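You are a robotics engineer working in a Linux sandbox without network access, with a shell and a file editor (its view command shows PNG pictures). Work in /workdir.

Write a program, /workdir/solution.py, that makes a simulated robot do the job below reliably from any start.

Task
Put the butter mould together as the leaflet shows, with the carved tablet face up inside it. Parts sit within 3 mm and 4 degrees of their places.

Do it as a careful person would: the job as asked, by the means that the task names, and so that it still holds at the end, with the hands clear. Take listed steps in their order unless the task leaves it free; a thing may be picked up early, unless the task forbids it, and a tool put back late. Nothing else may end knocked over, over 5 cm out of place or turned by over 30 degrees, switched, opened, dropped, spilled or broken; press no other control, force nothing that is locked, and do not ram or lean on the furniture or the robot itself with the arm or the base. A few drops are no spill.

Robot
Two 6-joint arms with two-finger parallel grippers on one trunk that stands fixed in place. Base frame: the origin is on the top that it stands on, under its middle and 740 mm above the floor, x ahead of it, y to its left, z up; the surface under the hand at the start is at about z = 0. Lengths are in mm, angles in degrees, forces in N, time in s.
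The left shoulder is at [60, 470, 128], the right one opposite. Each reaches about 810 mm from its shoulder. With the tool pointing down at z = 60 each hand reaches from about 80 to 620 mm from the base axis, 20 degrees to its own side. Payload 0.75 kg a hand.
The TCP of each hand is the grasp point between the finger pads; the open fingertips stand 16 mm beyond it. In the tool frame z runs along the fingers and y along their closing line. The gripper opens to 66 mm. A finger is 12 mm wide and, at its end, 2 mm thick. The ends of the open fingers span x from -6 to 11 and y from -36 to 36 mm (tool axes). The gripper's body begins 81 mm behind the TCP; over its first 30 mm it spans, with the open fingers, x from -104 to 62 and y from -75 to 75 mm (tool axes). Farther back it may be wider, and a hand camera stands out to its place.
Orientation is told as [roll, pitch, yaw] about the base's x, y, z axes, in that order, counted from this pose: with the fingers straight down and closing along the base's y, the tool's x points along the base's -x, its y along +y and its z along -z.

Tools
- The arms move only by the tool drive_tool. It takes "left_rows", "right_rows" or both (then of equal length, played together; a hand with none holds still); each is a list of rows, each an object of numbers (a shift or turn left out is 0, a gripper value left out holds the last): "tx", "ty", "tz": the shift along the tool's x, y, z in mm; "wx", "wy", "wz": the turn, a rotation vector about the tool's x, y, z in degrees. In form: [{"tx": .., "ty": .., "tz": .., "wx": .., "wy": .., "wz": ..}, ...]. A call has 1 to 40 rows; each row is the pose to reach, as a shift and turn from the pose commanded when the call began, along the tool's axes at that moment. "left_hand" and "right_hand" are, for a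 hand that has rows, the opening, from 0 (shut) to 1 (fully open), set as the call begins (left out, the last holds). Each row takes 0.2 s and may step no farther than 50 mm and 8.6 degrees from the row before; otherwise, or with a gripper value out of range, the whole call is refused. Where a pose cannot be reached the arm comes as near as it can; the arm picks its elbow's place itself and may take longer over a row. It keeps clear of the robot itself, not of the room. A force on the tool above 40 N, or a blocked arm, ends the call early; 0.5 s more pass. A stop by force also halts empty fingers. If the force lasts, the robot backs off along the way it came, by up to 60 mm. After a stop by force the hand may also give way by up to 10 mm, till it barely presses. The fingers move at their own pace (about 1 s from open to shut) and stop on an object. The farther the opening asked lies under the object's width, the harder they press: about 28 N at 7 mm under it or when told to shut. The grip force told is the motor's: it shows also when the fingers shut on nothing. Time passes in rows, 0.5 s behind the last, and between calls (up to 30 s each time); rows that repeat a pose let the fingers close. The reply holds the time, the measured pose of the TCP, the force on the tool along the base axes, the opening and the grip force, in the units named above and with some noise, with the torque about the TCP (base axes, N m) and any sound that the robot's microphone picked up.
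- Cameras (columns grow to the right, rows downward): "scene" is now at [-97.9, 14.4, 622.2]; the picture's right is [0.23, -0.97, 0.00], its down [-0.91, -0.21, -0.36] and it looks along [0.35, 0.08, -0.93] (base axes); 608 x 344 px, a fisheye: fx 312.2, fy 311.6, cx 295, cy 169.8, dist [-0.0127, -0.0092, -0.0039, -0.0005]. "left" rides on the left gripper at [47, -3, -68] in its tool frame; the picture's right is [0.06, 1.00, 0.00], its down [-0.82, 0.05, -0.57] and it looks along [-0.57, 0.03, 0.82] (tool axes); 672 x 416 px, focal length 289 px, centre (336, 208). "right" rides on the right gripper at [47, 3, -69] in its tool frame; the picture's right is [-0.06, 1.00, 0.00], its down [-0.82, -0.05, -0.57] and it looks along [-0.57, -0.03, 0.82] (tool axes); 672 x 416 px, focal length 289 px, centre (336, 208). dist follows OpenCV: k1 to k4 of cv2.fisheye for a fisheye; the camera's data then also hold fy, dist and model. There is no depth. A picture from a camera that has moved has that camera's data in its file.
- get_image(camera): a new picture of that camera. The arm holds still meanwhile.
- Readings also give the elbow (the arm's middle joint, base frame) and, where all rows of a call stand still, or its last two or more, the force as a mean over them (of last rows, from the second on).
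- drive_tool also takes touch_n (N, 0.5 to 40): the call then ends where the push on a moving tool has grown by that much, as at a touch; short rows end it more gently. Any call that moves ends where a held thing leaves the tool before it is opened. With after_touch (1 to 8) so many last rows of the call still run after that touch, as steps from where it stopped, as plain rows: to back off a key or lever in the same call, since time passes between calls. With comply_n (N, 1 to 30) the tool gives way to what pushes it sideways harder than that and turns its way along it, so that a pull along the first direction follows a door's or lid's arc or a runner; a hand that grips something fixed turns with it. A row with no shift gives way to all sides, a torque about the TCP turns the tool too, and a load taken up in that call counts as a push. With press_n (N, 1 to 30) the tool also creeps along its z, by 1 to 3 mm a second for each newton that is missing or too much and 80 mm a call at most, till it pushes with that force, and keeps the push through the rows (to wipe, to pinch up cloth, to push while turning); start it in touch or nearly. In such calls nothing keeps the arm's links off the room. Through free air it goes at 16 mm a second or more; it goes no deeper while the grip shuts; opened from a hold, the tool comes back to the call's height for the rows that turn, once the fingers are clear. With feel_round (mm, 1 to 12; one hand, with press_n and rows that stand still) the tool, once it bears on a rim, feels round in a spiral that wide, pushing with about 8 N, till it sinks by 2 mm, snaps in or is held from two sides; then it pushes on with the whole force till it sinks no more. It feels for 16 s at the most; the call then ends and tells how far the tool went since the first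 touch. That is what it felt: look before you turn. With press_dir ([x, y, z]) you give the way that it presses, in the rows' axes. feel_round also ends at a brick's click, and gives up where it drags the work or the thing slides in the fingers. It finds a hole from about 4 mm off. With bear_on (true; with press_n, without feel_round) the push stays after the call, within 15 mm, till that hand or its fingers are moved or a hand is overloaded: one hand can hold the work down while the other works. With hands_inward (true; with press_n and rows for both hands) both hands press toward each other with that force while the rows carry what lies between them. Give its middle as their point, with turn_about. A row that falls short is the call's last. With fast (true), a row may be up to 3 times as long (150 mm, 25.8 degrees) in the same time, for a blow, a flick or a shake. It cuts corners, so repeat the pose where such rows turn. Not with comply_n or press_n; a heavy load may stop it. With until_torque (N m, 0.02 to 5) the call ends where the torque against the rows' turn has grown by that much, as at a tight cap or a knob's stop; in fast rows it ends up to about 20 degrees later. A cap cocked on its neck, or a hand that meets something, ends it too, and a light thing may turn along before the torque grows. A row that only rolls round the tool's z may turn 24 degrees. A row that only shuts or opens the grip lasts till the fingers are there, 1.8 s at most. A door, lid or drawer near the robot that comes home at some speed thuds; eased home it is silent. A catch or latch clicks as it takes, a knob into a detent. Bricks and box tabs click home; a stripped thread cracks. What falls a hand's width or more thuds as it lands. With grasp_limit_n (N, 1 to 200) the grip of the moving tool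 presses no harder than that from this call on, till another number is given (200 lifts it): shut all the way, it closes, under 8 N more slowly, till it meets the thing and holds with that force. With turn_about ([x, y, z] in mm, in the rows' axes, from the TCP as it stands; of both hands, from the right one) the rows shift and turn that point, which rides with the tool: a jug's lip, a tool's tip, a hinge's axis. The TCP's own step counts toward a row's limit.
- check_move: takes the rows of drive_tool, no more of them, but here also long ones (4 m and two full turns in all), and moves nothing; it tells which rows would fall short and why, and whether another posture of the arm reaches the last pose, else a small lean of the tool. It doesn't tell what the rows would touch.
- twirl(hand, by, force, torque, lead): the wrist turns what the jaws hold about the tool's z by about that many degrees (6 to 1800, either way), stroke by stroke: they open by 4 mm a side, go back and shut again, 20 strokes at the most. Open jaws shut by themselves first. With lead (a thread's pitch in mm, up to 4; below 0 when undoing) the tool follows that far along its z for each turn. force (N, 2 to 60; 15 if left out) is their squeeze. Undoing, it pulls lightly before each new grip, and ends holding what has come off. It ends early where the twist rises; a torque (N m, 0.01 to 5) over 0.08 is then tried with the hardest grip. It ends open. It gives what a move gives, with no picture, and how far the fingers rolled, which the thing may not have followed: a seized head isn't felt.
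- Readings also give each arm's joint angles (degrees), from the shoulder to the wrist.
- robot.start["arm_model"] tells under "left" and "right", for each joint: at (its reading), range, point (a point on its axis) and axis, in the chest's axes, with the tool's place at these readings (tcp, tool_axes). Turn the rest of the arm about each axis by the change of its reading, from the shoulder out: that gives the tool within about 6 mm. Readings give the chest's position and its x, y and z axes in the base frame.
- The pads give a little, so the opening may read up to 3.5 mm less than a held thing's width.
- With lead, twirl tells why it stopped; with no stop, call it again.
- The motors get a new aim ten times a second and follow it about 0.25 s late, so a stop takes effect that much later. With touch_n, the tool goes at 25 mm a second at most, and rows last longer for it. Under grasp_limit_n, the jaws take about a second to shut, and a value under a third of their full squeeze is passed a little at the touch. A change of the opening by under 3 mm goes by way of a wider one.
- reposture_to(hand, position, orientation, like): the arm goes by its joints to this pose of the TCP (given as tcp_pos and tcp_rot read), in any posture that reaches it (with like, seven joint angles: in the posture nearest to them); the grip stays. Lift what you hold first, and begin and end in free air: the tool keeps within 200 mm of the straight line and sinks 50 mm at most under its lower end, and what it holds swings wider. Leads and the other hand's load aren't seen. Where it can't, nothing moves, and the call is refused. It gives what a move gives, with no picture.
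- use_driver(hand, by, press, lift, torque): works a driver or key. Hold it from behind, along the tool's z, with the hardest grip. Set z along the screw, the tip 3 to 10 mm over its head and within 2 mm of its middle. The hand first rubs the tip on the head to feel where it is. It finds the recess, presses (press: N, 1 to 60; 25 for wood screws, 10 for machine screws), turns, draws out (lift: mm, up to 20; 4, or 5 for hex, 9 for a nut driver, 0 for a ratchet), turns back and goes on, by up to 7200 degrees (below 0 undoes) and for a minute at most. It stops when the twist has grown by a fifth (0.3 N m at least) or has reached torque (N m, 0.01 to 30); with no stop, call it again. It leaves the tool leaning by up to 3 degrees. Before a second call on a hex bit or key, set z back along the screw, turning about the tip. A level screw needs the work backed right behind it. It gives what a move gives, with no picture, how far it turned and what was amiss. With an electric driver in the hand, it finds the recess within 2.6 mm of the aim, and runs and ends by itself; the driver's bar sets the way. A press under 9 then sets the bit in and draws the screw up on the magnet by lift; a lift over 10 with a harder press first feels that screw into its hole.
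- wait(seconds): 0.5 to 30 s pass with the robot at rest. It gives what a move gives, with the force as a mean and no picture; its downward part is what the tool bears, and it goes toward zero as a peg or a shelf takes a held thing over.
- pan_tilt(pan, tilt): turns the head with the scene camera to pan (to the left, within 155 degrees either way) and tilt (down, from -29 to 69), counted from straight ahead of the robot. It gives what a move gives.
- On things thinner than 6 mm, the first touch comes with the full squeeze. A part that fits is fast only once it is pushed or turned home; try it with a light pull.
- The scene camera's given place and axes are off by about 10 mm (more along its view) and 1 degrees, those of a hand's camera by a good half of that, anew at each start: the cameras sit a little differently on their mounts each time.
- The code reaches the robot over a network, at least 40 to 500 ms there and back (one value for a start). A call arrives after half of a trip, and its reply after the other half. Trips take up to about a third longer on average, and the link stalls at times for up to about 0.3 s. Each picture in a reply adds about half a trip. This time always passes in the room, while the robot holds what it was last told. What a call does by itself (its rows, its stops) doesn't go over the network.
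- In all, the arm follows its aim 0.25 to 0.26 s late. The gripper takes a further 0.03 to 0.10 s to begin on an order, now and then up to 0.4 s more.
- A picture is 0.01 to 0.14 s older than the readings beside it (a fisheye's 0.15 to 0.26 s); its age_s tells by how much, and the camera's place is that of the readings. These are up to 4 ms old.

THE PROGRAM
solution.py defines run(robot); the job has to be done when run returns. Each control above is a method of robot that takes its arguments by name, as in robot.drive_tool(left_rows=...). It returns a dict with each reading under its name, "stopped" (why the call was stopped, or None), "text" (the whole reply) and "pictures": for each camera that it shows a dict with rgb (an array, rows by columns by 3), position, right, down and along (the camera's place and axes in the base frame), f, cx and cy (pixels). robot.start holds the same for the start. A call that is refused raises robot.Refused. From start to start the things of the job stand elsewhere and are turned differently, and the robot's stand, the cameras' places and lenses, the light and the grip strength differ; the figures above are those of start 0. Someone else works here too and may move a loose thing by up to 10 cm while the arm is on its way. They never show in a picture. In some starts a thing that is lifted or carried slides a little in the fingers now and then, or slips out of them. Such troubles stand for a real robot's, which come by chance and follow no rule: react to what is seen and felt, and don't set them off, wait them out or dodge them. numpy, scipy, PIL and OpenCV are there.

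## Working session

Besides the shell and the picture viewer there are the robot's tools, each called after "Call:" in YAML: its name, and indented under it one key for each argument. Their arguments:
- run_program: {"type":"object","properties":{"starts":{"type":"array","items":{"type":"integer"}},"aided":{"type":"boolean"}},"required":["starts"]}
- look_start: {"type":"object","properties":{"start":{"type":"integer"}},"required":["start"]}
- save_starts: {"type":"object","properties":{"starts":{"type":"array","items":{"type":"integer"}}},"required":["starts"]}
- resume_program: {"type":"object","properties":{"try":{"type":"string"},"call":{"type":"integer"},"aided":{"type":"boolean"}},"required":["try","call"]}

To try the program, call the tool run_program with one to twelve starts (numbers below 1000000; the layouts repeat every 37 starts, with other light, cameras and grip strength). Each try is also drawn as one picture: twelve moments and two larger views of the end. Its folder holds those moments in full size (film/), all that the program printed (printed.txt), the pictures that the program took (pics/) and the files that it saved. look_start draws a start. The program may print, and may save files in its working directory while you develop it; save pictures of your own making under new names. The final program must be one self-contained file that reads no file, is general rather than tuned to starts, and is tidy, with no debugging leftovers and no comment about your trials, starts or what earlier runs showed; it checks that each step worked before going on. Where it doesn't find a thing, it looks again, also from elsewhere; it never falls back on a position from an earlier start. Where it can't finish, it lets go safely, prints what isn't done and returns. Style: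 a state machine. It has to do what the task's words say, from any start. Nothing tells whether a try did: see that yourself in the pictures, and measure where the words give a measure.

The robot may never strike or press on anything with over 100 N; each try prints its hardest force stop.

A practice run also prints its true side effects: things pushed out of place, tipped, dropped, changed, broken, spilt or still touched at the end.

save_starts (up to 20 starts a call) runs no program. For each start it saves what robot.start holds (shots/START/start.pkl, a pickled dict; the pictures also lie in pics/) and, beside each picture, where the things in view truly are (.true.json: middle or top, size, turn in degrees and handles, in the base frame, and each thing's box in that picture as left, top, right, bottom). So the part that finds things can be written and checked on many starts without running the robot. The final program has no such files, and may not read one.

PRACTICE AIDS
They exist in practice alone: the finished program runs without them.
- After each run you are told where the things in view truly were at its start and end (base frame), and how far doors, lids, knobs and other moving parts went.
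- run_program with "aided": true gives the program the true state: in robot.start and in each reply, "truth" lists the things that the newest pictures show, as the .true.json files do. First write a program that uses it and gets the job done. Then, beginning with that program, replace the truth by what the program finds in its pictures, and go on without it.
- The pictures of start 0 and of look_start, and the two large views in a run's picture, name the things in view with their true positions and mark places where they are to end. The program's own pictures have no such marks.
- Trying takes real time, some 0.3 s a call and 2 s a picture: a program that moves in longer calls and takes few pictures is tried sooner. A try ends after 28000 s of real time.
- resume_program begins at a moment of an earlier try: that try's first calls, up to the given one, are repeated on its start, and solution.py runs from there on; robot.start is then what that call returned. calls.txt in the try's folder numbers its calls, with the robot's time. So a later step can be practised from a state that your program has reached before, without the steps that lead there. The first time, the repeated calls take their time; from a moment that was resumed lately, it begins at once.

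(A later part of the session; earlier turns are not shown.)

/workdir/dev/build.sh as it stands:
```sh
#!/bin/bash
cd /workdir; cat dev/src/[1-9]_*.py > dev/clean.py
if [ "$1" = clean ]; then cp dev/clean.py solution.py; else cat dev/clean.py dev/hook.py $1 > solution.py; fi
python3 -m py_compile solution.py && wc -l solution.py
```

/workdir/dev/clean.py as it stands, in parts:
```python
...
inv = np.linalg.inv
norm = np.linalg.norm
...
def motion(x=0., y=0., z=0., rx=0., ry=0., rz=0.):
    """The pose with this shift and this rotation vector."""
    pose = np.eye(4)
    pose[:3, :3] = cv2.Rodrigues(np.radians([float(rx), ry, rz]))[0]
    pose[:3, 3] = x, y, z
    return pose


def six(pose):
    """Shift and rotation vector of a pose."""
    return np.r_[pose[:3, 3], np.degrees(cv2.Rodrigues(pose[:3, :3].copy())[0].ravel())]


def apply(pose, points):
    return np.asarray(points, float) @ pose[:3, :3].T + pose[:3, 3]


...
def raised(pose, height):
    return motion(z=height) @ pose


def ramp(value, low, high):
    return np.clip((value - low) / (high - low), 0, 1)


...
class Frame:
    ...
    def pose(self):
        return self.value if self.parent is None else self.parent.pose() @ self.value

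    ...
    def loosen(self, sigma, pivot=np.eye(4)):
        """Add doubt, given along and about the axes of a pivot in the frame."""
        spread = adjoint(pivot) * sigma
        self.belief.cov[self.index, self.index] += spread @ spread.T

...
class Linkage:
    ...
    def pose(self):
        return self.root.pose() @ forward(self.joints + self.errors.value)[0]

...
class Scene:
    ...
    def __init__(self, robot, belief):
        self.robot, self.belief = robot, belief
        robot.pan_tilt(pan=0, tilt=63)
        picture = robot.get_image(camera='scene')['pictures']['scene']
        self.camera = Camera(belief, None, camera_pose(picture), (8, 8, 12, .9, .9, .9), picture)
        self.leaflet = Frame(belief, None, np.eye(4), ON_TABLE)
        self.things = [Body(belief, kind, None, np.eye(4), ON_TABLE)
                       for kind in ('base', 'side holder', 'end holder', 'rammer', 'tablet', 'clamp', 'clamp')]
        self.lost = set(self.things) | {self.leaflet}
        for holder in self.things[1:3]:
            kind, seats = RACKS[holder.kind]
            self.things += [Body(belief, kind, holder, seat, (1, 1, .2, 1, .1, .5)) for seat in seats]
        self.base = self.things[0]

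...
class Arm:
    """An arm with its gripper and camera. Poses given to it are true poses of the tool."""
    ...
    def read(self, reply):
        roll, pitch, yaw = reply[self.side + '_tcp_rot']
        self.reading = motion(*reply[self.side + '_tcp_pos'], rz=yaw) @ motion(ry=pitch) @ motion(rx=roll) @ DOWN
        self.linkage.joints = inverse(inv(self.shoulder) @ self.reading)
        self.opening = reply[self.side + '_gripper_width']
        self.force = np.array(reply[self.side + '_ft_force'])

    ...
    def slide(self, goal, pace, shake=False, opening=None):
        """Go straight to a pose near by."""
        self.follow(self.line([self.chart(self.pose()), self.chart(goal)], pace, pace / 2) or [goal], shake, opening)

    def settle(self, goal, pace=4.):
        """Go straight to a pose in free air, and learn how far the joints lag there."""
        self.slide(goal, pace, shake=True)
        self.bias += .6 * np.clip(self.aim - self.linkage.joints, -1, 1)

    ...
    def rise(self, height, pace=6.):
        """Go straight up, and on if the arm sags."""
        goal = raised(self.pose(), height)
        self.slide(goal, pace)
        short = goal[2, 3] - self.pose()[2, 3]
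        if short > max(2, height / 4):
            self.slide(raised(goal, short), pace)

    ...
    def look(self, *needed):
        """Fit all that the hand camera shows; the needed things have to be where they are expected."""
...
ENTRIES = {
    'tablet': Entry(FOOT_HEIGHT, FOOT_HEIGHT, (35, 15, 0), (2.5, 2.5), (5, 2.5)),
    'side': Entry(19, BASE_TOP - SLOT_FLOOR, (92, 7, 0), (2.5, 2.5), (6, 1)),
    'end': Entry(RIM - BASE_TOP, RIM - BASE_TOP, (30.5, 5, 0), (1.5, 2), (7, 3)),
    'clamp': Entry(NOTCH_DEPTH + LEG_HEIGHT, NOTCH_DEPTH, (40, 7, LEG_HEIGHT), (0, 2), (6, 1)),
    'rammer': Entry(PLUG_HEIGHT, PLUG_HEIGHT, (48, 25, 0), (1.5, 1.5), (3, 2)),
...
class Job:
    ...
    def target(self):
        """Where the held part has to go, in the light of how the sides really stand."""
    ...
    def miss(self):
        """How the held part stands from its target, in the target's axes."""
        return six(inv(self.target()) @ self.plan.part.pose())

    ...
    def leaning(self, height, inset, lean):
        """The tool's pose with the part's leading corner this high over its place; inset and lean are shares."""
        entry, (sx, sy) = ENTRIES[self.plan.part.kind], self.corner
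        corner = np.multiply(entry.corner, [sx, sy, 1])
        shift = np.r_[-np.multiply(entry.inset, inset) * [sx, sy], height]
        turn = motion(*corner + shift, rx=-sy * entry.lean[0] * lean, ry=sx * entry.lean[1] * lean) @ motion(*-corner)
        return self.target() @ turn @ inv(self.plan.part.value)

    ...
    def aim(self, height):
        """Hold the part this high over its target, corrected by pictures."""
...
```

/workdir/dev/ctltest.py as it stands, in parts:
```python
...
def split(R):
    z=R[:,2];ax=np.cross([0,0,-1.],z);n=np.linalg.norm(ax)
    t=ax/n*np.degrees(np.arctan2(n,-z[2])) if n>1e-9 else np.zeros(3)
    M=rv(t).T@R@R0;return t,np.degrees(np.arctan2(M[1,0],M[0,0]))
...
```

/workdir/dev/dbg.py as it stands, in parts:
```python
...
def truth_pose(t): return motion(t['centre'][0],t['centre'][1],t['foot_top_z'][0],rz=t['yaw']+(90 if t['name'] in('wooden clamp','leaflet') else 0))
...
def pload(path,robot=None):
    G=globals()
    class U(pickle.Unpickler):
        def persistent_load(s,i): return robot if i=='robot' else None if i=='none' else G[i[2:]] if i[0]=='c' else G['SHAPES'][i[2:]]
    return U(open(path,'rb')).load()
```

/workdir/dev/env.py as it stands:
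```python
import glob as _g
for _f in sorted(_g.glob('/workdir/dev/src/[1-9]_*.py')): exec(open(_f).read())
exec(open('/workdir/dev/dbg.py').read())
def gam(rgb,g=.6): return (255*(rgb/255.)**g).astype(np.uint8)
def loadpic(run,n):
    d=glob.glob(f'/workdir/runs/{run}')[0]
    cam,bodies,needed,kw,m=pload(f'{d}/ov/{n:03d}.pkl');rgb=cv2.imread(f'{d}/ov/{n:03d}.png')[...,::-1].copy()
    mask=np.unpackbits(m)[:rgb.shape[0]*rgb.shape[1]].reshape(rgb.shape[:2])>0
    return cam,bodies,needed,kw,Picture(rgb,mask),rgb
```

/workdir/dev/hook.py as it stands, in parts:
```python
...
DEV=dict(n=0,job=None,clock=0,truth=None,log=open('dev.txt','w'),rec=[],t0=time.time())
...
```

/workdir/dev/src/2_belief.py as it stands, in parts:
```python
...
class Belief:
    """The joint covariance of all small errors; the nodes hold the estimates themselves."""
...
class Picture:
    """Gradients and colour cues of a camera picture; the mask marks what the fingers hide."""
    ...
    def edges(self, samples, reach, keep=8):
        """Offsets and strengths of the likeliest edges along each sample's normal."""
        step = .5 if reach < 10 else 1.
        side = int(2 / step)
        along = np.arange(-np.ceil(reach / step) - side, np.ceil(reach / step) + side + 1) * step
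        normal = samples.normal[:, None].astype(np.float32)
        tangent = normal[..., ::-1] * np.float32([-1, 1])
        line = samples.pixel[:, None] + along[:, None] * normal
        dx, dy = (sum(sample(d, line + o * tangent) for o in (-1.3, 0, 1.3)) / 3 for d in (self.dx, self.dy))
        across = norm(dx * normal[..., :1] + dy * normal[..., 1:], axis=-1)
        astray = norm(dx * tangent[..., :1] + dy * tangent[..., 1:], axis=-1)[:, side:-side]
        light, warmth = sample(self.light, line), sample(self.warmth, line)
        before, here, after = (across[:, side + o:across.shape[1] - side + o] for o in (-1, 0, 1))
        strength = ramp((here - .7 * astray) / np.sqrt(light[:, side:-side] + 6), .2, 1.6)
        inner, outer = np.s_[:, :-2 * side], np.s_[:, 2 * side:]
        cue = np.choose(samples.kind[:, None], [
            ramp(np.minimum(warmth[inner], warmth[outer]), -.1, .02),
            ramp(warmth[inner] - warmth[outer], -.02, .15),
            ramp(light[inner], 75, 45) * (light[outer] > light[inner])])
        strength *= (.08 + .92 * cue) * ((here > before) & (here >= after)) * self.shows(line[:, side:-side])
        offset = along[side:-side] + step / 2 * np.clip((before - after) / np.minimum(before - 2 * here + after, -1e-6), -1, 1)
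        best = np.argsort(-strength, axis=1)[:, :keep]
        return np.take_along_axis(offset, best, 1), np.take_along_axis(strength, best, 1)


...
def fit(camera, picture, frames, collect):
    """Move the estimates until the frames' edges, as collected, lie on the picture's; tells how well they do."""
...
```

View /workdir/pics/a.png

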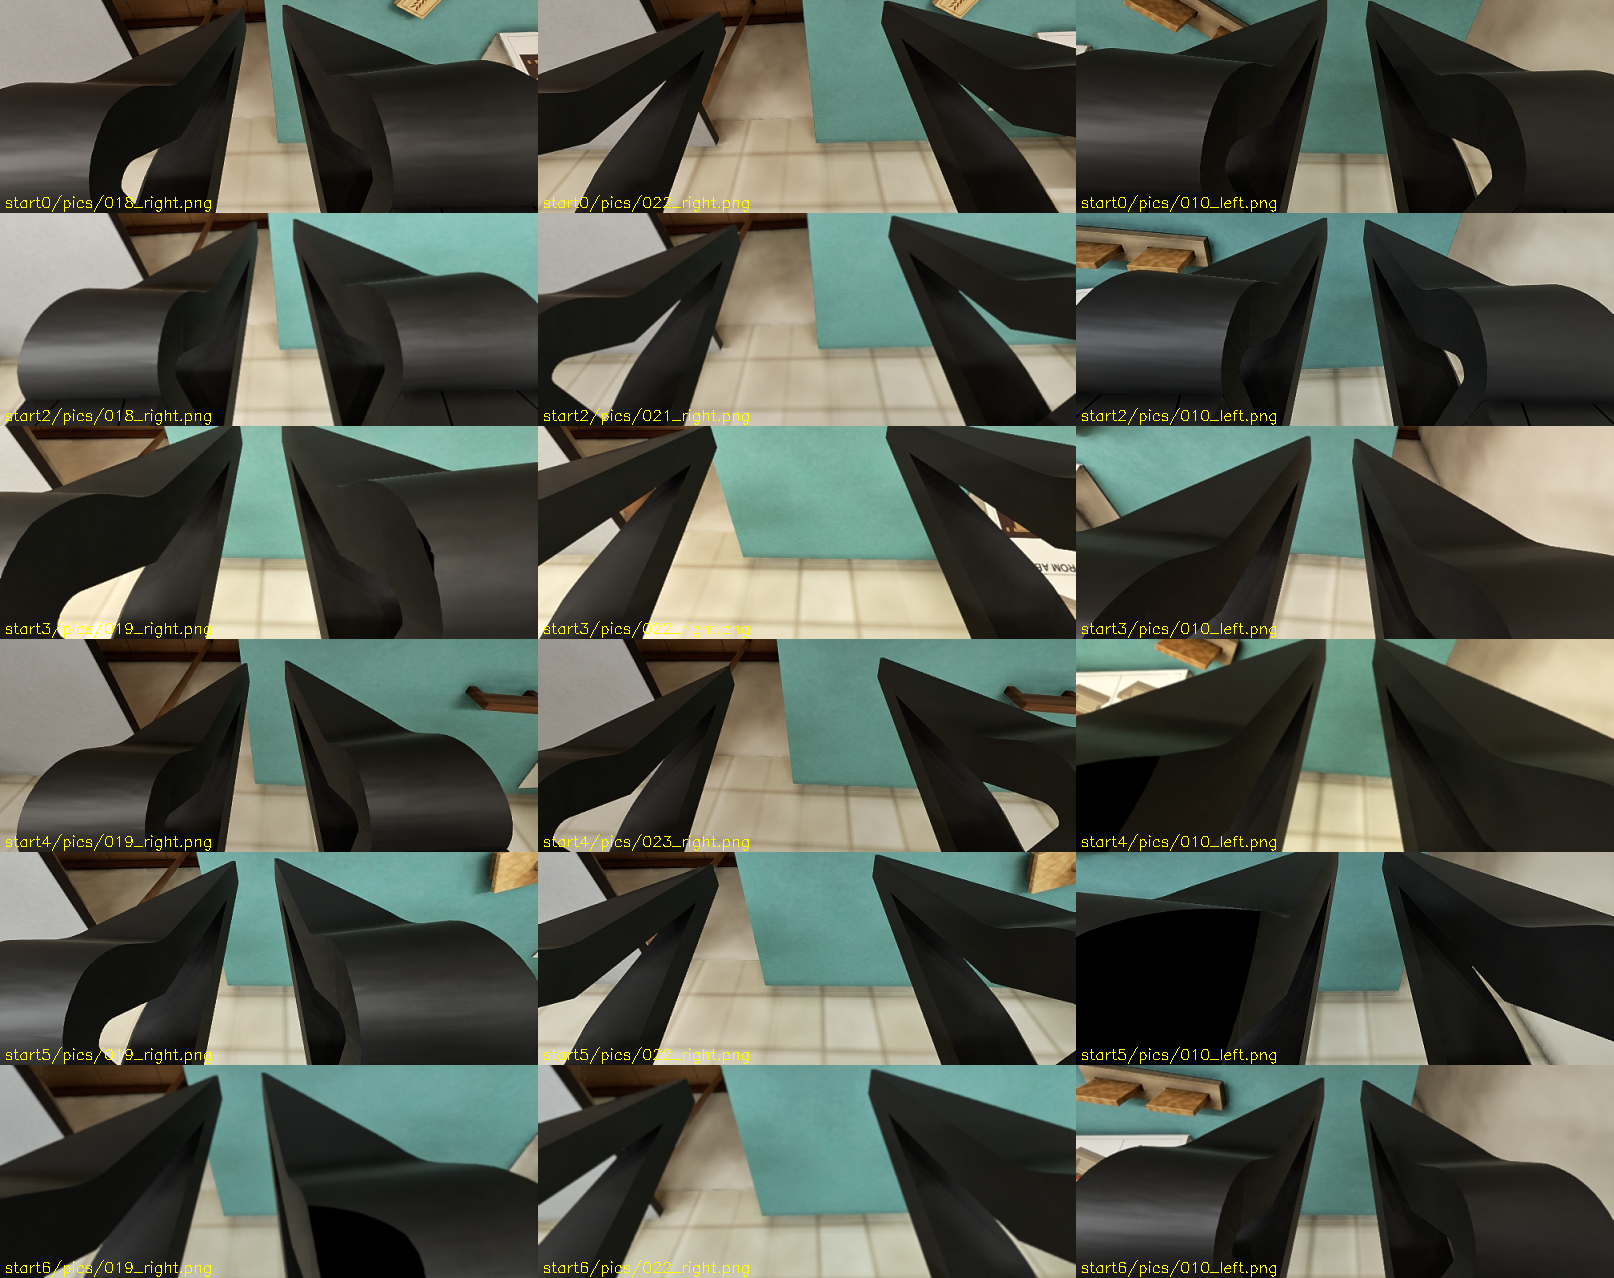

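```bash
cd /workdir; python3 - <<'E'
import re
p='dev/src/2_belief.py';s=open(p).read()
s=s.replace("ramp(light[inner], 75, 45) * (light[outer] > light[inner])])","ramp(light[outer] / (light[inner] + 5), 1.2, 2) * ramp(light[outer], 45, 95)])")
open(p,'w').write(s)
E
cat > dev/t.py <<'E'
exec(open('/workdir/dev/env.py').read())
class R:
    def __init__(s,st): s.start=st
    def reposture_to(s,**k): return s.start
def mk(k,side):
    st=pickle.load(open(f'shots/{k}/start.pkl','rb'));B=Belief();a=Arm(R(st),B,None,side);return a,st
def cal(a,rgb,op):
    a.opening=op;return fit(a.camera,Picture(rgb),[a.tool],a.finger_samples)[a.tool].share
for k in (0,2,3,4,5,6):
  for side in('left','right'):
    fs=sorted(glob.glob(f'runs/013_start{k}/pics/*_{side}.png'))[1:3];im=[cv2.imread(f)[...,::-1] for f in fs]
    out=[]
    for order in((0,1),(1,0)):
        a,st=mk(k,side)
        for i in order: out+=[round(cal(a,im[i],(16,66)[i]),2),a.camera.value[:3,3].round(1)]
    a,st=mk(k,side);out+=['|',round(cal(a,st['pictures'][side]['rgb'],66),2),a.camera.value[:3,3].round(1)]
    print(k,side,*out)
for k in range(37):
    out=[]
    for side in('left','right'):
        a,st=mk(k,side);out+=['%.2f'%cal(a,st['pictures'][side]['rgb'],66),a.camera.value[:3,3].round()]
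    print(k,*out,end='\n' if k%2 else '   ')
E
python3 dev/t.py
```

```text
0 left 0.99 [ 43.7  -3.8 -66.9] 0.98 [ 44.8  -3.9 -69.3] 0.98 [ 45.   -3.9 -69.5] 0.99 [ 44.9  -3.9 -69.4] | 1.0 [ 45.   -3.9 -69.5]
0 right 0.85 [ 47.3   4.8 -70.6] 0.83 [ 46.7   5.1 -69.2] 0.83 [ 46.8   5.  -69.1] 0.84 [ 46.8   5.1 -69.3] | 0.94 [ 46.7   5.  -69. ]
2 left 1.0 [ 48.3  -3.6 -73. ] 0.99 [ 48.2  -3.2 -72.5] 0.99 [ 48.3  -3.2 -72.4] 1.0 [ 48.2  -3.2 -72.5] | 0.99 [ 48.3  -3.2 -72.3]
2 right 0.9 [ 50.5   0.8 -74.3] 0.9 [ 50.1   1.  -73.4] 0.9 [ 50.2   0.9 -73.3] 0.91 [ 50.2   1.  -73.4] | 0.99 [ 50.1   1.  -73.3]
3 left 0.98 [ 46.2   1.3 -60.4] 0.92 [ 45.9   1.  -59.7] 0.92 [ 46.    1.1 -59.6] 0.97 [ 45.9   1.1 -59.7] | 0.9 [ 46.    1.2 -59.7]
3 right 0.99 [ 40.8   5.5 -67.4] 0.85 [ 40.    5.5 -65. ] 0.84 [ 40.1   5.4 -64.8] 0.99 [ 40.    5.5 -65.1] | 0.95 [ 39.9   5.4 -64.5]
4 left 0.94 [ 37.1  -3.5 -52.9] 0.83 [ 37.9  -3.5 -54.8] 0.83 [ 38.1  -3.6 -55. ] 0.93 [ 38.   -3.5 -55. ] | 0.82 [ 38.1  -3.5 -55.1]
4 right 0.99 [ 55.4   3.8 -68.8] 0.99 [ 57.3   4.1 -72.2] 0.99 [ 57.7   4.3 -72.6] 0.96 [ 57.5   4.1 -72.5] | 0.88 [ 57.7   4.2 -72.5]
5 left 0.99 [ 36.2  -8.4 -58.5] 0.9 [ 37.2  -8.8 -60.9] 0.93 [ 37.4  -8.7 -61.2] 0.94 [ 37.3  -8.7 -61.1] | 0.86 [ 37.3  -8.7 -61.1]
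5 right 0.99 [ 48.3   8.2 -70.6] 0.96 [ 48.2   8.1 -70. ] 0.96 [ 48.3   8.1 -69.8] 0.99 [ 48.2   8.1 -70. ] | 0.96 [ 48.    8.1 -69. ]
6 left 1.0 [ 51.7  -2.4 -69.6] 0.98 [ 52.4  -2.6 -70.8] 0.98 [ 52.6  -2.6 -70.9] 1.0 [ 52.5  -2.5 -70.8] | 0.93 [ 52.3  -2.5 -70.4]
6 right 0.93 [ 43.6  12.6 -60.3] 0.76 [ 43.2  12.5 -59.2] 0.75 [ 43.3  12.5 -59. ] 0.93 [ 43.2  12.5 -59.2] | 0.9 [ 43.2  12.4 -58.8]
0 1.00 [ 45.  -4. -69.] 0.94 [ 47.   5. -69.]   1 0.96 [ 51.  -8. -71.] 0.96 [ 46.   6. -71.]
2 0.99 [ 48.  -3. -72.] 0.99 [ 50.   1. -73.]   3 0.90 [ 46.   1. -60.] 0.95 [ 40.   5. -64.]
4 0.82 [ 38.  -4. -55.] 0.88 [ 58.   4. -73.]   5 0.86 [ 37.  -9. -61.] 0.96 [ 48.   8. -69.]
6 0.93 [ 52.  -2. -70.] 0.90 [ 43.  12. -59.]   7 0.84 [ 40.  -1. -57.] 1.00 [ 56.  -2. -71.]
8 0.99 [ 55.  -4. -75.] 0.98 [ 49.   4. -70.]   9 0.99 [ 47.  -5. -66.] 0.94 [ 51.  -0. -73.]
10 0.90 [ 46.  -3. -70.] 0.91 [ 45.  -2. -65.]   11 0.99 [ 54.  -1. -77.] 0.88 [ 41.   2. -66.]
12 0.91 [ 44.  -3. -61.] 0.97 [ 38.   3. -70.]   13 0.98 [ 45.  -6. -72.] 0.90 [ 40.  -4. -65.]
14 0.99 [ 51.   0. -72.] 0.84 [ 51.   7. -80.]   15 0.96 [ 46.  -2. -65.] 0.96 [ 46.   2. -75.]
16 0.98 [ 55.  -3. -72.] 0.94 [ 45.   5. -69.]   17 0.96 [ 49.  -3. -72.] 0.88 [ 46.   9. -69.]
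18 0.94 [ 45.  -5. -63.] 0.97 [ 45.   5. -66.]   19 0.92 [ 48.  -5. -71.] 0.88 [ 44.   1. -69.]
20 0.96 [ 50. -14. -67.] 0.99 [ 54.   3. -74.]   21 0.99 [ 49.  -6. -69.] 0.93 [ 44.   5. -69.]
22 0.96 [ 45.  -2. -66.] 0.99 [ 43.   5. -72.]   23 0.90 [ 43.  -5. -69.] 0.97 [ 53.   2. -74.]
24 0.84 [ 39.  -4. -59.] 0.85 [ 43.   2. -65.]   25 0.99 [ 51.  -6. -69.] 0.96 [ 47.  -9. -69.]
26 0.96 [ 45.  -8. -65.] 1.00 [ 56.   2. -71.]   27 0.97 [ 44.  -3. -71.] 0.93 [ 43.   0. -71.]
28 0.79 [ 38.   0. -61.] 0.98 [ 55.   6. -79.]   29 1.00 [ 49.  -3. -67.] 0.96 [ 39.   7. -68.]
30 0.93 [ 39.  -2. -63.] 0.98 [ 41.   1. -72.]   31 0.93 [ 39.   0. -70.] 0.93 [ 45.   8. -68.]
32 0.93 [ 49. -11. -82.] 0.94 [ 51.   9. -70.]   33 0.97 [ 43.  -2. -67.] 0.99 [ 49.   4. -70.]
34 1.00 [ 46.  -2. -73.] 0.99 [ 52.   9. -71.]   35 0.93 [ 46.  -2. -72.] 0.95 [ 46.   1. -71.]
36 1.00 [ 47.  -6. -71.] 0.96 [ 46.  -3. -71.]   
```

```bash
cd /workdir; grep -l "feel_round\|press_n\|comply_n" runs/*/solution.py runs/*/calls.txt dev/*.py; for s in 0 2 4 5 6; do echo == $s; grep ENTER runs/013_start$s/dev.txt | sed 's/  */ /g' | cut -c1-150; done
```

```text
== 0
[ 118] ENTER tablet True [-1.2 -0.3 0.5 -0.5 -0.1 -0.4] hand [-2.1 -0. -0.2 0.2 1.5 -0.2] [-1 1]
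[ 186] ENTER side True [ 0.1 -0.7 0.7 -0.9 0.2 -0.1] hand [ 0.8 -0.1 0.6 1.2 -0.2 -0.4] [1 1]
[ 249] ENTER side True [ 0.5 0.4 0.1 -1.2 -0.2 -0.1] hand [0.1 0.1 2.9 0.1 1.9 0.1] [-1 1]
[ 310] ENTER end False [ 3.3 -2.2 54.9 0.5 0.1 0.1] hand [ 0.8 0.1 5.4 -0.1 0.1 -0.2] [ 1 -1]
[ 331] ENTER end True [ 1.6 -0.9 45.6 1.1 0.2 0.4] hand [ 0.7 0. 5.5 -0.1 0.1 -0.4] [ 1 -1]
[ 413] ENTER end True [ 1.2 -0.4 53.4 1.1 -0.4 0. ] hand [-0.4 0.1 -0.1 0.2 -3.9 -0.2] [ 1 -1]
[ 483] ENTER clamp True [ 0.3 -0.2 3.1 1.4 -0.9 0.2] hand [-0.7 -0.2 3.5 -0.4 0.7 -0.5] [-1 -1]
[ 552] ENTER clamp True [ 1.1 -0.3 3.2 0.9 0.5 0.2] hand [-1.1 0. 6. 0.4 3.3 -0.3] [ 1 -1]
[ 609] ENTER rammer True [ 0.1 0.6 12.6 0.2 1. -0.4] hand [-0.6 -0. -1.1 0.5 0.2 0.1] [ 1 -1]
== 2
[ 113] ENTER tablet False [-3.9 2.3 5.8 0.2 0.3 1. ] hand [-0.9 0.1 -1.9 0.3 -0.3 0.1] [-1 1]
[ 130] ENTER tablet False [-5.1 3.2 7. 0.1 2.3 0.7] hand [-0.4 0.1 -2. 0.5 -2.2 -0.1] [-1 1]
[ 142] ENTER tablet True [-1.5 0.1 2.2 -0.4 2.1 0.5] hand [ 0.3 0.2 -2.2 0.7 -4.4 -0.1] [-1 1]
[ 193] ENTER side True [-0.2 -0.6 -0. -1. -0.1 -0.1] hand [ 0.3 -0.1 0.3 0.2 -0.1 0.2] [-1 1]
[ 251] ENTER side True [ 1.5 0. 3.5 -1. -2.7 -0.4] hand [ 0. 0. 2. -0.1 -1.5 -0.1] [1 1]
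[ 300] ENTER end True [-0.1 -1. 45.6 1.5 0.2 -0.2] hand [ 0.9 -0.1 3.5 -0.1 1.2 0.1] [-1 -1]
[ 361] ENTER end False [-2. -3.6 55.5 0.5 0.3 -0.2] hand [-0.9 -0. 0.5 0. 0.3 -0.1] [-1 -1]
[ 374] ENTER end False [-2.1 -1.1 54.2 0.9 -2.4 -0.2] hand [-0.8 0. -0.4 0.3 2.3 -0. ] [-1 -1]
[ 395] ENTER end True [-0.5 -0.3 46. 1.6 -1.5 0.1] hand [-1.3 0.2 0.6 0.5 0.9 -0.1] [-1 -1]
[ 454] ENTER clamp True [-0.6 0.4 1.6 1.4 2.1 0.3] hand [-2.4 -0.1 3. -0.1 4.9 -0.1] [ 1 -1]
[ 506] ENTER clamp False [ 0.4 1.6 9.6 -1. 1.6 -0.4] hand [-1.4 -0.1 2.2 -0.1 1.6 0.3] [1 1]
[ 526] ENTER clamp False [ 2.4 1.8 10.9 -0.9 -1.3 -0. ] hand [-1. -0. 2.9 0.2 1.4 0.3] [1 1]
[ 542] ENTER clamp True [ 1.3 -0. 1.6 -1. -1.7 0.2] hand [-1. 0. 3.1 0.3 -0.3 0.3] [1 1]
[ 600] ENTER rammer True [-1. 0.4 8.3 -0.1 0.4 0. ] hand [ 1.3 0. -3.4 -0.4 -5.2 -0.3] [1 1]
== 4
[ 120] ENTER tablet True [-0. -0.1 1.8 -1.1 1.5 -0. ] hand [ 0.5 0. 1. 0.2 -1.5 -0.2] [-1 1]
[ 188] ENTER side True [ 0.9 0.3 1. -1.3 0.2 0. ] hand [-1. 0. 0.1 0.1 -0.1 -0.3] [1 1]
[ 276] ENTER side True [-0.7 0.4 1.3 -1.5 -0.2 -0. ] hand [ 0.2 0. 1.1 -0.1 0.1 0.1] [-1 1]
[ 337] ENTER end True [-3.5 -0.2 45.3 1.8 -0.5 0.4] hand [-0.1 0.1 -0.3 -0. 0.4 0.4] [-1 -1]
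[ 474] ENTER end True [ 0.6 -0. 45.3 1.6 1.5 -0.1] hand [-1.6 -0.1 3.3 -0.1 -0.6 0.1] [ 1 -1]
[ 537] ENTER clamp True [ 1.4 0.2 4.5 -1.5 -6.2 0.3] hand [ 0.2 -0. -0.7 0.1 -6.3 -0.1] [1 1]
[ 610] ENTER clamp True [ 1.7 -0.5 2.7 0.4 -3.7 -0.5] hand [ 1.6 0.1 0. 0.3 -4.1 -0.1] [ 1 -1]
[ 677] ENTER rammer True [-0.6 -0.1 5.2 2.6 -1.2 0.2] hand [ 0.6 1. -2.5 1. -2.8 0.2] [-1 -1]
== 5
[ 124] ENTER tablet True [-0.5 0.4 0.5 0.6 -0.2 -0.2] hand [ 0.2 -0.1 -0.4 -0.1 -0.3 -0.2] [-1 -1]
[ 195] ENTER side True [ 1.3 -0.2 -0.8 -0.9 -0.4 0.1] hand [-0. 0.2 1. 0.4 -0.1 -0.1] [-1 1]
[ 260] ENTER side True [ 4.1 0.3 4.4 -0.8 -2.1 0.3] hand [ 0.2 0.3 2.3 0.3 -2.5 -0. ] [1 1]
[ 327] ENTER end True [-1.9 -0.5 46. 1.4 -0. -0.1] hand [-1. 0.1 1.2 0.1 -0.1 0.1] [-1 -1]
[ 400] ENTER end True [ 0.1 0.2 48.8 1.5 -0.9 0.1] hand [ 0.1 0.1 -0.1 -0.1 -1.1 0.1] [-1 -1]
[ 467] ENTER clamp False [ 6.3 0.2 13.5 1.1 -5.7 0.2] hand [ 0.3 0.2 -2.3 0.5 -4.1 0.1] [ 1 -1]
[ 492] ENTER clamp True [ 3.6 0. 6.3 0.7 -5.8 -0.3] hand [ 2. 0.1 -0.8 0.9 -10.7 0.2] [ 1 -1]
[ 557] ENTER clamp True [-0. 0.4 2.2 -1.2 1. -0.4] hand [ 0.2 0.2 -1.5 0.4 -0.2 0.1] [-1 1]
[ 620] ENTER rammer True [-0.5 -0.7 7.6 0.9 -0.8 0. ] hand [ 1.9 0.3 -2.1 0.4 -2. 0.6] [-1 -1]
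== 6
[ 113] ENTER tablet True [ 0.2 -0.2 0.6 -0.7 -0.2 -0.4] hand [ 0.5 -0.1 -0. 0.3 -0.4 -0. ] [1 1]
[ 183] ENTER side True [-0.2 -0.4 0. -0.8 -0.1 0.1] hand [-0.6 -0. -0.1 0.2 0.2 0. ] [-1 1]
[ 258] ENTER side True [ 3.8 0.1 4.6 -1.2 -3.1 -0.1] hand [ 1.1 0. 0.3 0.1 -3.7 -0.1] [1 1]
[ 324] ENTER end True [-1.3 -0.3 44.7 1.6 -1.7 0.5] hand [-1.6 0.1 -1.9 0.5 -1.1 -0.4] [-1 -1]
[ 399] ENTER end True [-0.1 -3.4 53.4 1. -4. 0. ] hand [-2. -0. -1. -0.2 3.6 -0.1] [-1 -1]
[ 476] ENTER end True [-2.4 -5. 52.1 0.8 0.5 0.1] hand [ -4. -0.3 3.8 -0.8 -17.1 -0.3] [-1 -1]
[ 546] ENTER end False [-1.6 -3.5 54.8 1.1 -0.2 -0.2] hand [-0.3 0. 1.6 -0. 1.1 -0.1] [-1 -1]
[ 579] ENTER end False [-2.3 -4.3 55.2 0.8 0. -0.3] hand [-0.3 -0. 1.5 -0.2 1.9 0. ] [-1 -1]
[ 606] ENTER end False [-2.2 -4.2 55.5 0.7 -0.8 -0.3] hand [-0.3 -0. 1.2 -0.3 3.3 0.1] [-1 -1]
[ 659] ENTER end False [-0.7 -4.3 54.5 0.9 -2.8 -0.1] hand [-1.3 -0. 1.4 0.1 6.7 -0.2] [-1 -1]
[ 679] ENTER end True [ 0.7 -1.6 53.3 1.3 -4.6 0.2] hand [-2.1 0. 1.3 0.2 11.8 -0.4] [-1 -1]
[ 806] ENTER end True [-7.2 -0.7 47. 2.1 10.2 -0. ] hand [ 2.7 -0. 0.1 0.7 -11.2 0. ] [-1 -1]
[ 881] ENTER clamp False [ 3.6 0. 9.9 0.9 8.1 -0.2] hand [-0.6 -0.5 -0.3 -0.5 -7.7 0.4] [ 1 -1]
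[ 910] ENTER clamp False [ 1.4 -2.4 9.9 1.1 -0.5 -0.4] hand [-1.6 -0.3 0.4 4.2 -8.2 1.8] [ 1 -1]
[ 938] ENTER clamp True [ 0.8 1.9 8.7 1. -0.2 0. ] hand [-1.6 -0.3 0.4 4.2 -8.2 1.7] [ 1 -1]
[ 1067] ENTER clamp False [-7. -2.3 10. -0.2 8. -1.1] hand [ 2.4 0.3 4.2 -0. -14.9 0.9] [-1 -1]
```

```bash
cd /workdir; ls runs/013_start0/st | sort -n | grep insert | tr '\n' ' '; echo; ls runs/013_start2/st | sort -n | grep insert | tr '\n' ' '; echo; head -c 600 runs/013_start0/calls.txt
cat > dev/x1.py <<'E'
CANDS=sorted(glob.glob('/workdir/runs/013_start[02]/st/*_insert.pkl'))
_run=run
def run(robot):
    global RESUME
    def d(f):
        j=pload(f);return sum(norm(a.reading[:3,3]-robot.start[a.side+'_tcp_pos']) for a in j.arms)
    RESUME=min(CANDS,key=d)[len('/workdir/runs/'):];print(RESUME);_run(robot)
def tmiss(job):
    part=job.plan.part;tr=DEV['truth']
    b=[t for t in tr if t['name']=='butter mould base'];c=[t for t in tr if NAMES[t['name']]==part.kind]
    if not b or not c:return None
    t=min(c,key=lambda t:norm(np.subtract(t['centre'],part.pose()[:3,3])))
    return apply(inv(truth_pose(b[0])),t['centre']).round(1),t['tilt'],b[0]['centre'],b[0]['yaw']
def experiment(job):
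    _,arm,part,grasp,parent,_=job.plan
    e=ENTRIES[part.kind];rng=np.random.default_rng(1);job.corner=np.array([1,1]);DEV['keep']=False
    for k in range(6):
        off=motion(*rng.normal(0,1.2,2))
        goal=lambda h:raised(job.target()@off,h)@inv(part.value)
        for _ in range(2):
            arm.settle(goal(e.top+5),2.);part.loosen((.2,.05,.2,.1,.3,.1),grasp@motion(z=6));arm.look(part,parent)
        m0=job.miss()
        arm.slide(goal(e.rim+1),3)
        down=arm.pose()[:3,:3].T@[0,0,-1.]
        t=DEV['clock']
        r=job.robot.drive_tool(**{arm.side+'_rows':[{}]*5},press_n=(6,10)[k%2],feel_round=4,press_dir=list(map(float,down)))
        arm.read(r);arm.command=arm.reading
        print(k,m0.round(1),round(DEV['clock']-t),r['stopped'],r['text'].split('\n')[0][:300] if k else r['text'][:700])
        part.loosen((1,.1,1,.3,2.5,.3),grasp@motion(z=6));parent.loosen((1.5,1.5,0,0,0,.7));arm.look(part,parent)
        print('   ->',job.miss().round(1),'hand',six(part.value@grasp).round(1),tmiss(job))
        arm.read(job.robot.reposture_to(hand=arm.side,position=list(r[arm.side+'_tcp_pos']),orientation=list(r[arm.side+'_tcp_rot'])));arm.command=arm.reading
        arm.rise(e.top+12-job.miss()[2])
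E
dev/build.sh dev/x1.py
```

```text
32_insert.pkl 52_insert.pkl 82_insert.pkl 115_insert.pkl 141_insert.pkl 184_insert.pkl 218_insert.pkl 248_insert.pkl 277_insert.pkl 
40_insert.pkl 60_insert.pkl 103_insert.pkl 130_insert.pkl 159_insert.pkl 185_insert.pkl 231_insert.pkl 260_insert.pkl 303_insert.pkl 
1 1.4 s pan_tilt
2 1.6 s get_image
3 2.8 s reposture_to
4 3.8 s reposture_to
5 4.1 s get_image
6 9.0 s drive_tool
7 10.8 s drive_tool
8 11.8 s drive_tool
9 12.1 s get_image
10 14.2 s drive_tool
11 15.2 s drive_tool
12 15.5 s get_image
13 20.1 s drive_tool
14 22.0 s drive_tool
15 23.0 s drive_tool
16 23.3 s get_image
17 25.4 s drive_tool
18 26.4 s drive_tool
19 26.7 s get_image
20 27.4 s get_image
21 34.1 s drive_tool
22 34.4 s get_image
23 37.9 s drive_tool
24 41.5 s drive_tool
25 41.8 s get_image
26 46.1 s drive_tool
27 47.8 s drive_tool
28 48.8 s drive_tool
29 50.2 s drive_tool
30 51.6 s dri1628 solution.py
```

Call:
resume_program:
  try: "013_start0"
  call: 82
  aided: true

```text
start 0: the program ran to its end; ended at 314 s after 54 calls; force stops 0; side effects: bm side1 is still touched; picture: runs/015_start0/film.png
truly, at the start (base frame, mm): butter mould base middle [297.0, 110.0, 14.0], turned -104.0 degrees; carved tablet middle [380.0, -363.0, 9.0], turned 150.0 degrees; grooved side middle [114.0, 252.0, 38.0], turned -90.0 degrees; end board middle [452.0, 433.0, 34.0], turned -127.0 degrees; wooden clamp middle [141.0, 74.0, 23.0], turned 169.0 degrees; grooved side middle [170.0, 252.0, 38.0], turned -90.0 degrees; end board middle [395.0, 356.0, 34.0], turned -127.0 degrees; wooden clamp middle [201.0, -287.0, 23.0], turned -108.0 degrees; butter rammer middle [206.0, -155.0, 32.0], turned 164.0 degrees; leaflet middle [576.0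, -22.0, 133.0], turned -91.0 degrees; end holder middle [423.0, 394.0, 8.0], turned -127.0 degrees; side holder middle [142.0, 252.0, 8.0], turned -90.0 degrees
truly, at the end (base frame, mm): butter mould base middle [283.0, 49.0, 14.0], turned -93.0 degrees; carved tablet middle [284.0, 48.0, 30.0], turned -93.0 degrees; grooved side middle [113.0, 253.0, 38.0], turned -90.0 degrees; wooden clamp middle [141.0, 74.0, 23.0], turned 169.0 degrees; grooved side middle [250.0, 51.0, 85.0], turned -93.0 degrees; end board middle [395.0, 356.0, 34.0], turned -127.0 degrees; wooden clamp middle [201.0, -287.0, 23.0], turned -108.0 degrees; butter rammer middle [206.0, -155.0, 32.0], turned 164.0 degrees; side holder middle [141.0, 253.0, 8.0], turned -90.0 degrees; leaflet middle [576.0, -22.0, 133.0], turned -91.0 degrees; end holder middle [423.0, 394.0, 8.0], turned -127.0 degrees
013_start0/st/82_insert.pkl
0 [-0.5  0.5 22.6  0.1 -0.1 -0.3] 3 stopped in row 5 (left hand): it sank and bears again, or is held from two sides; the commanded pose is now the measured one clock: 171.2
left_tcp_pos: [260.7, 46.9, 78.6]
left_tcp_rot: [0.3, -10.5, -91.2]
left_ft_force: [-0.5, 1.1, -0.2]
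left_mean force: [-1.02, 0.09, 4.98]
left_moment: [-0.23, -0.02, 0.02]
left_gripper_width: 13.2
left_grasp_force: 28.4
left_joint angles: [62.6, 20.0, 0.0, 92.5, 5.5, 58.3, -31.1]
left_elbow: [134.0, 329.2, 390.6]
right_tcp_pos: [291.4, -582.4, 258.9]
right_tcp_rot: [0.5, -1.2, 0.0]
right_ft_force: [-0.8, 0.8, -1.7]
right_mean force: [-0.56, 0.04, -0.15]
right_moment: [-0.07, -0.08, -0.04]
right_gripper_width: 66.2
right_grasp_force: 0.1
right_joint angles: [-26.7, -19.6, 0.0, 104.2, 1.0, 94.5, -26.7]
right_elbow: [21.8, -447.9, 431.8]
left joints allow a turn about the tool's z 
   -> [ 1.2  0.4 -0.7  0.1 -0.3 -0. ] hand [ 1.3  0.   1.1  0.6 -0.1 -0.1] (array([  0.6, -33. ,  51. ]), 0, [296.0, 32.0, 14.0], -91.0)
1 [ 0.3 -0.3 25.5 -0.2  0.2 -0.1] 16 None clock: 203.4
   -> [ 0.1 -1.  -0.7  1.2 -0.4  0. ] hand [ 1.2 -0.2 -0.3  0.2 -0.2  0.4] (array([ -0.8, -34. ,  51. ]), 3, [290.0, 39.0, 14.0], -92.0)
2 [ 2.1  2.7 23.6  0.5 -0.3  0.2] 4 stopped in row 5 (left hand): it sank and bears again, or is held from two sides; the commanded pose is now the measured one clock: 223.9
   -> [ 5.3  0.5  3.1 -0.  -3.1 -0.2] hand [ 1.1 -0.1 -0.4  0.1  0.4 -0.1] (array([  3.1, -31.9,  55. ]), 3, [289.0, 40.0, 14.0], -92.0)
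3 [-0.3  1.  23.4  0.2 -0.4  0.1] 15 None clock: 254.5
   -> [ 0.5 -1.4 -0.8  2.  -0.5 -0.1] hand [ 0.5 -0.3  0.1  0.6  2.7  0.3] (array([ -0.2, -35.1,  51. ]), 4, [284.0, 46.0, 14.0], -93.0)
4 [ 1.8 -0.3 24.8  0.1 -0.7  0. ] 9 stopped in row 5 (left hand): it sank and bears again, or is held from two sides; the commanded pose is now the measured one clock: 281.0
   -> [ 0.6  0.4 -1.   0.4 -0.4  0. ] hand [ 0.5 -0.1 -0.1  0.5  2.6  0.1] (array([ -0.3, -33.1,  51. ]), 0, [284.0, 47.0, 14.0], -93.0)
5 [-5.1 -1.  19.7 -0.7  1.1 -0. ] 13 stopped in row 5 (left hand): it sank and bears again, or is held from two sides; the commanded pose is now the measured one clock: 309.7
   -> [ 0.7 -0.5 -1.1  0.4 -0.5 -0.1] hand [ 0.2 -0.  -0.6  0.8  3.3 -0.1] (array([ -0.2, -34.1,  51. ]), 1, [284.0, 48.0, 14.0], -93.0)
cpu 17 real 433
```

```bash
cd /workdir; python3 - <<'E'
s=open('dev/x1.py').read()
s=s[:s.index('def experiment')]
open('dev/xr.py','w').write(s)
open('dev/x1.py','w').write(s+'''
def experiment(job):
    _,arm,part,grasp,parent,_=job.plan
    e=ENTRIES[part.kind];job.corner=np.array([1,1]);DEV['keep']=False
    def call(rows,**kw):
        t=DEV['clock'];r=job.robot.drive_tool(**{arm.side+'_rows':rows},**kw);arm.read(r)
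        print(kw.get('press_n'),round(DEV['clock']-t,1),r['text'].split('\\n')[0][:200],'F',r.get(arm.side+'_mean force',arm.force),'miss',job.miss().round(1));return r
    def look():
        part.loosen((1,.1,1,.3,2.5,.3),grasp@motion(z=6));parent.loosen((1.5,1.5,0,0,0,.7));arm.look(part,parent)
        print('   ->',job.miss().round(1),'hand',six(part.value@grasp).round(1),tmiss(job))
    for k,N in enumerate((1,3,6)):
        job.aim(e.top+5);print('hover',job.miss().round(1))
        arm.slide(job.leaning(e.rim+2,1,1),3);print('near',job.miss().round(1),arm.force)
        down=list(map(float,arm.pose()[:3,:3].T@[0,0,-1.]))
        call([{}]*8,press_n=N,press_dir=down);look()
        call([{}]*3)
        y=arm.pose()[:3,:3].T@job.target()[:3,1];x=arm.pose()[:3,:3].T@job.target()[:3,0]
        call([dict(zip(('tx','ty','tz'),map(float,y*d))) for d in np.linspace(.5,6,12)],press_n=N,press_dir=down);look()
        r=call([dict(zip(('tx','ty','tz'),map(float,x*d))) for d in np.linspace(.5,6,12)],press_n=N,press_dir=down);look()
        r=call([{}]*3)
        if not k:print(r['text'])
        arm.read(job.robot.reposture_to(hand=arm.side,position=list(r[arm.side+'_tcp_pos']),orientation=list(r[arm.side+'_tcp_rot'])));arm.command=arm.reading
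        arm.rise(e.top+12-job.miss()[2])
''')
E
dev/build.sh dev/x1.py
```

```text
1632 solution.py
```

Call:
resume_program:
  try: "013_start0"
  call: 82
  aided: true

```text
start 0: the program ran to its end; ended at 245 s after 45 calls; force stops 0; side effects: bm side1 is still touched; picture: runs/016_start0/film.png
truly, at the start (base frame, mm): butter mould base middle [297.0, 110.0, 14.0], turned -104.0 degrees; carved tablet middle [380.0, -363.0, 9.0], turned 150.0 degrees; grooved side middle [114.0, 252.0, 38.0], turned -90.0 degrees; end board middle [452.0, 433.0, 34.0], turned -127.0 degrees; wooden clamp middle [141.0, 74.0, 23.0], turned 169.0 degrees; grooved side middle [170.0, 252.0, 38.0], turned -90.0 degrees; end board middle [395.0, 356.0, 34.0], turned -127.0 degrees; wooden clamp middle [201.0, -287.0, 23.0], turned -108.0 degrees; butter rammer middle [206.0, -155.0, 32.0], turned 164.0 degrees; leaflet middle [576.0, -22.0, 133.0], turned -91.0 degrees; end holder middle [423.0, 394.0, 8.0], turned -127.0 degrees; side holder middle [142.0, 252.0, 8.0], turned -90.0 degrees
truly, at the end (base frame, mm): butter mould base middle [296.0, 33.0, 14.0], turned -91.0 degrees; carved tablet middle [297.0, 32.0, 30.0], turned -91.0 degrees; grooved side middle [113.0, 253.0, 38.0], turned -90.0 degrees; end board middle [452.0, 433.0, 34.0], turned -127.0 degrees; wooden clamp middle [141.0, 74.0, 23.0], turned 169.0 degrees; grooved side middle [267.0, 35.0, 81.0], turned -91.0 degrees; end board middle [395.0, 356.0, 34.0], turned -127.0 degrees; wooden clamp middle [201.0, -287.0, 23.0], turned -108.0 degrees; butter rammer middle [206.0, -155.0, 32.0], turned 164.0 degrees; side holder middle [141.0, 253.0, 8.0], turned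 -90.0 degrees; leaflet middle [576.0, -22.0, 133.0], turned -91.0 degrees; end holder middle [423.0, 394.0, 8.0], turned -127.0 degrees
-0.08]
left_moment: [-0.13, 0.06, -0.06]
left_gripper_width: 13.2
left_grasp_force: 28.3
left_joint angles: [59.9, 23.1, 0.0, 86.6, 10.8, 65.8, -34.9]
left_elbow: [146.3, 321.5, 378.7]
right_tcp_pos: [291.6, -582.6, 258.6]
right_tcp_rot: [0.5, -1.2, 0.0]
right_ft_force: [-1.2, 0.8, -0.4]
right_mean force: [-0.25, 0.06, -0.11]
right_moment: [0.0, -0.03, 0.02]
right_gripper_width: 66.2
right_grasp_force: 0.1
right_joint angles: [-26.7, -19.5, 0.0, 104.2, 1.0, 94.5, -26.7]
right_elbow: [19.9, -451.8, 430.8]
left joints allow a turn about the tool's z of: [140.0, -210.0]
chest position: [0.1, 0.1, 128.1]
chest axes: [[1.0, 0.0, 0.0], [0.0, 1.0, 0.0], [0.0, 0.0, 1.0]]
head pan, tilt: [0.0, 63.0]
hover [-2.7 -1.9 26.5 -6.2  0.4  0.1]
near [-2.2 -0.7 12.7 -5.6  0.9 -0.2] [ 0.4 -0.1 -0.4]
3 2.4 clock: 203.2 F [0.9, -2.34, 1.92] miss [-0.   0.1  4.8 -5.3  0.4 -0.2]
   -> [-0.  -0.   4.5 -5.1  0.4 -0.1] hand [ 1.3  0.   1.   0.2  0.3 -0.1] (array([ -0.5, -30. ,  56. ]), 5, [296.0, 32.0, 14.0], -91.0)
None 2.9 clock: 206.1 F [1.5, -3.95, 1.54] miss [-0.2 -0.2  3.5 -5.1  0.5 -0.1]
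3 3.3 clock: 209.4 F [-4.3  2.6  5. ] miss [-1.  -0.3 -0.6 -5.5  0.7 -0.3]
   -> [ 0.3 -0.2 -0.1 -5.6 -0.3 -0.1] hand [ 1.4  0.   1.   0.3 -0.7 -0.2] (array([  0.5, -30. ,  51. ]), 6, [296.0, 33.0, 14.0], -91.0)
3 4.2 clock: 213.6 F [-6.1  9.1  3.3] miss [ 0.6  0.1 -0.2 -6.1  0.3 -0.1]
   -> [ 1.1 -0.3 -0.1 -6.1 -0.4 -0.1] hand [ 1.6  0.   1.   0.4 -1.4 -0.2] (array([  1.5, -30. ,  51. ]), 6, [296.0, 33.0, 14.0], -91.0)
None 2.6 clock: 216.2 F [-5.26, 8.9, 3.16] miss [ 1.4  0.2 -0.1 -6.  -0.3 -0.1]
hover [-1.3 -2.3 28.5 -6.   0.5  0.2]
near [-2.4 -2.4 12.6 -5.9  0.7 -0.4] [ 1.3 -1.1  0.5]
6 2.4 clock: 228.9 F [0.53, -1.47, 2.27] miss [-0.9 -1.  -0.1 -5.7  0.5 -0.2]
   -> [ 0.1 -0.6  0.3 -5.4 -0.6 -0. ] hand [ 1.9 -0.   0.8  0.3 -2.8 -0.1] (array([ -0.5, -30. ,  52. ]), 5, [296.0, 33.0, 14.0], -91.0)
None 2.5 clock: 231.4 F [1.71, -2.38, 8.65] miss [ 0.3 -0.7  0.  -5.4 -0.7 -0. ]
6 3.2 clock: 234.6 F [-3.7  3.9  7.6] miss [ 0.2 -0.6  0.1 -5.7 -0.7 -0.1]
   -> [ 0.1 -0.5 -0.1 -5.6 -0.4 -0.1] hand [ 1.8 -0.   0.8  0.2 -2.5 -0.1] (array([ -0.5, -30. ,  51. ]), 5, [296.0, 33.0, 14.0], -91.0)
6 4.9 clock: 239.5 F [-5.8 12.   7.9] miss [ 0.8  0.  -0.2 -6.1  0.3 -0.1]
   -> [ 1.2 -0.3 -0.1 -6.2 -0.4 -0.1] hand [ 1.9 -0.   0.9  0.3 -3.2 -0.1] (array([  0.5, -30. ,  51. ]), 6, [296.0, 33.0, 14.0], -91.0)
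None 2.6 clock: 242.1 F [-6.34, 11.52, 7.69] miss [ 1.4 -0.2 -0.2 -6.2 -0.3 -0.2]
cpu 12 real 144
```

```bash
cd /workdir; head -22 runs/016_start0/printed.txt
```

```text
013_start0/st/82_insert.pkl
hover [-3.  -1.7 24.7 -5.9  1.  -0.1]
near [-2.2 -2.7 12.4 -6.2  0.9  0.1] [ 0.7 -1.   1.1]
1 2.4 clock: 178.3 F [0.62, -0.95, 0.71] miss [-1.5 -2.6  9.2 -6.1  0.7  0.2]
   -> [-1.6 -2.3  9.2 -5.7  0.7  0.1] hand [ 1.4 -0.   0.9  0.4 -0.2 -0. ] (array([ -2.4, -32. ,  60. ]), 5, [296.0, 32.0, 14.0], -91.0)
None 2.4 clock: 180.7 F [0.78, -0.64, 1.79] miss [-1.9 -2.2  8.7 -5.8  0.7  0.1]
1 3.2 clock: 183.9 F [-2.7  1.1  2.4] miss [-2.4 -0.6  7.  -6.   0.6  0. ]
   -> [-2.2 -0.7  6.9 -5.8  0.4  0.1] hand [ 1.3 -0.   1.1  0.2 -0.4 -0. ] (array([ -2.5, -30. ,  58. ]), 6, [296.0, 32.0, 14.0], -91.0)
1 4.1 clock: 188.0 F [-4.8  5.7  0.6] miss [ 0.8  0.3  3.9 -6.   0.8 -0.1]
   -> [ 0.   0.2  3.8 -6.   2.1 -0.1] hand [ 1.2  0.   1.1  0.3  1.  -0.1] (array([  0.5, -30. ,  55. ]), 6, [296.0, 32.0, 14.0], -91.0)
None 3.0 clock: 191.0 F [-3.49, 4.72, -0.08] miss [ 0.9  0.1  4.1 -6.   2.1 -0.1]
clock: 191.0
left_tcp_pos: [266.8, 44.7, 83.5]
left_tcp_rot: [-6.1, -9.2, -90.2]
left_ft_force: [-3.5, 4.7, -0.2]
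left_mean force: [-3.49, 4.72, -0.08]
left_moment: [-0.13, 0.06, -0.06]
left_gripper_width: 13.2
left_grasp_force: 28.3
left_joint angles: [59.9, 23.1, 0.0, 86.6, 10.8, 65.8, -34.9]
left_elbow: [146.3, 321.5, 378.7]
right_tcp_pos: [291.6, -582.6, 258.6]
```

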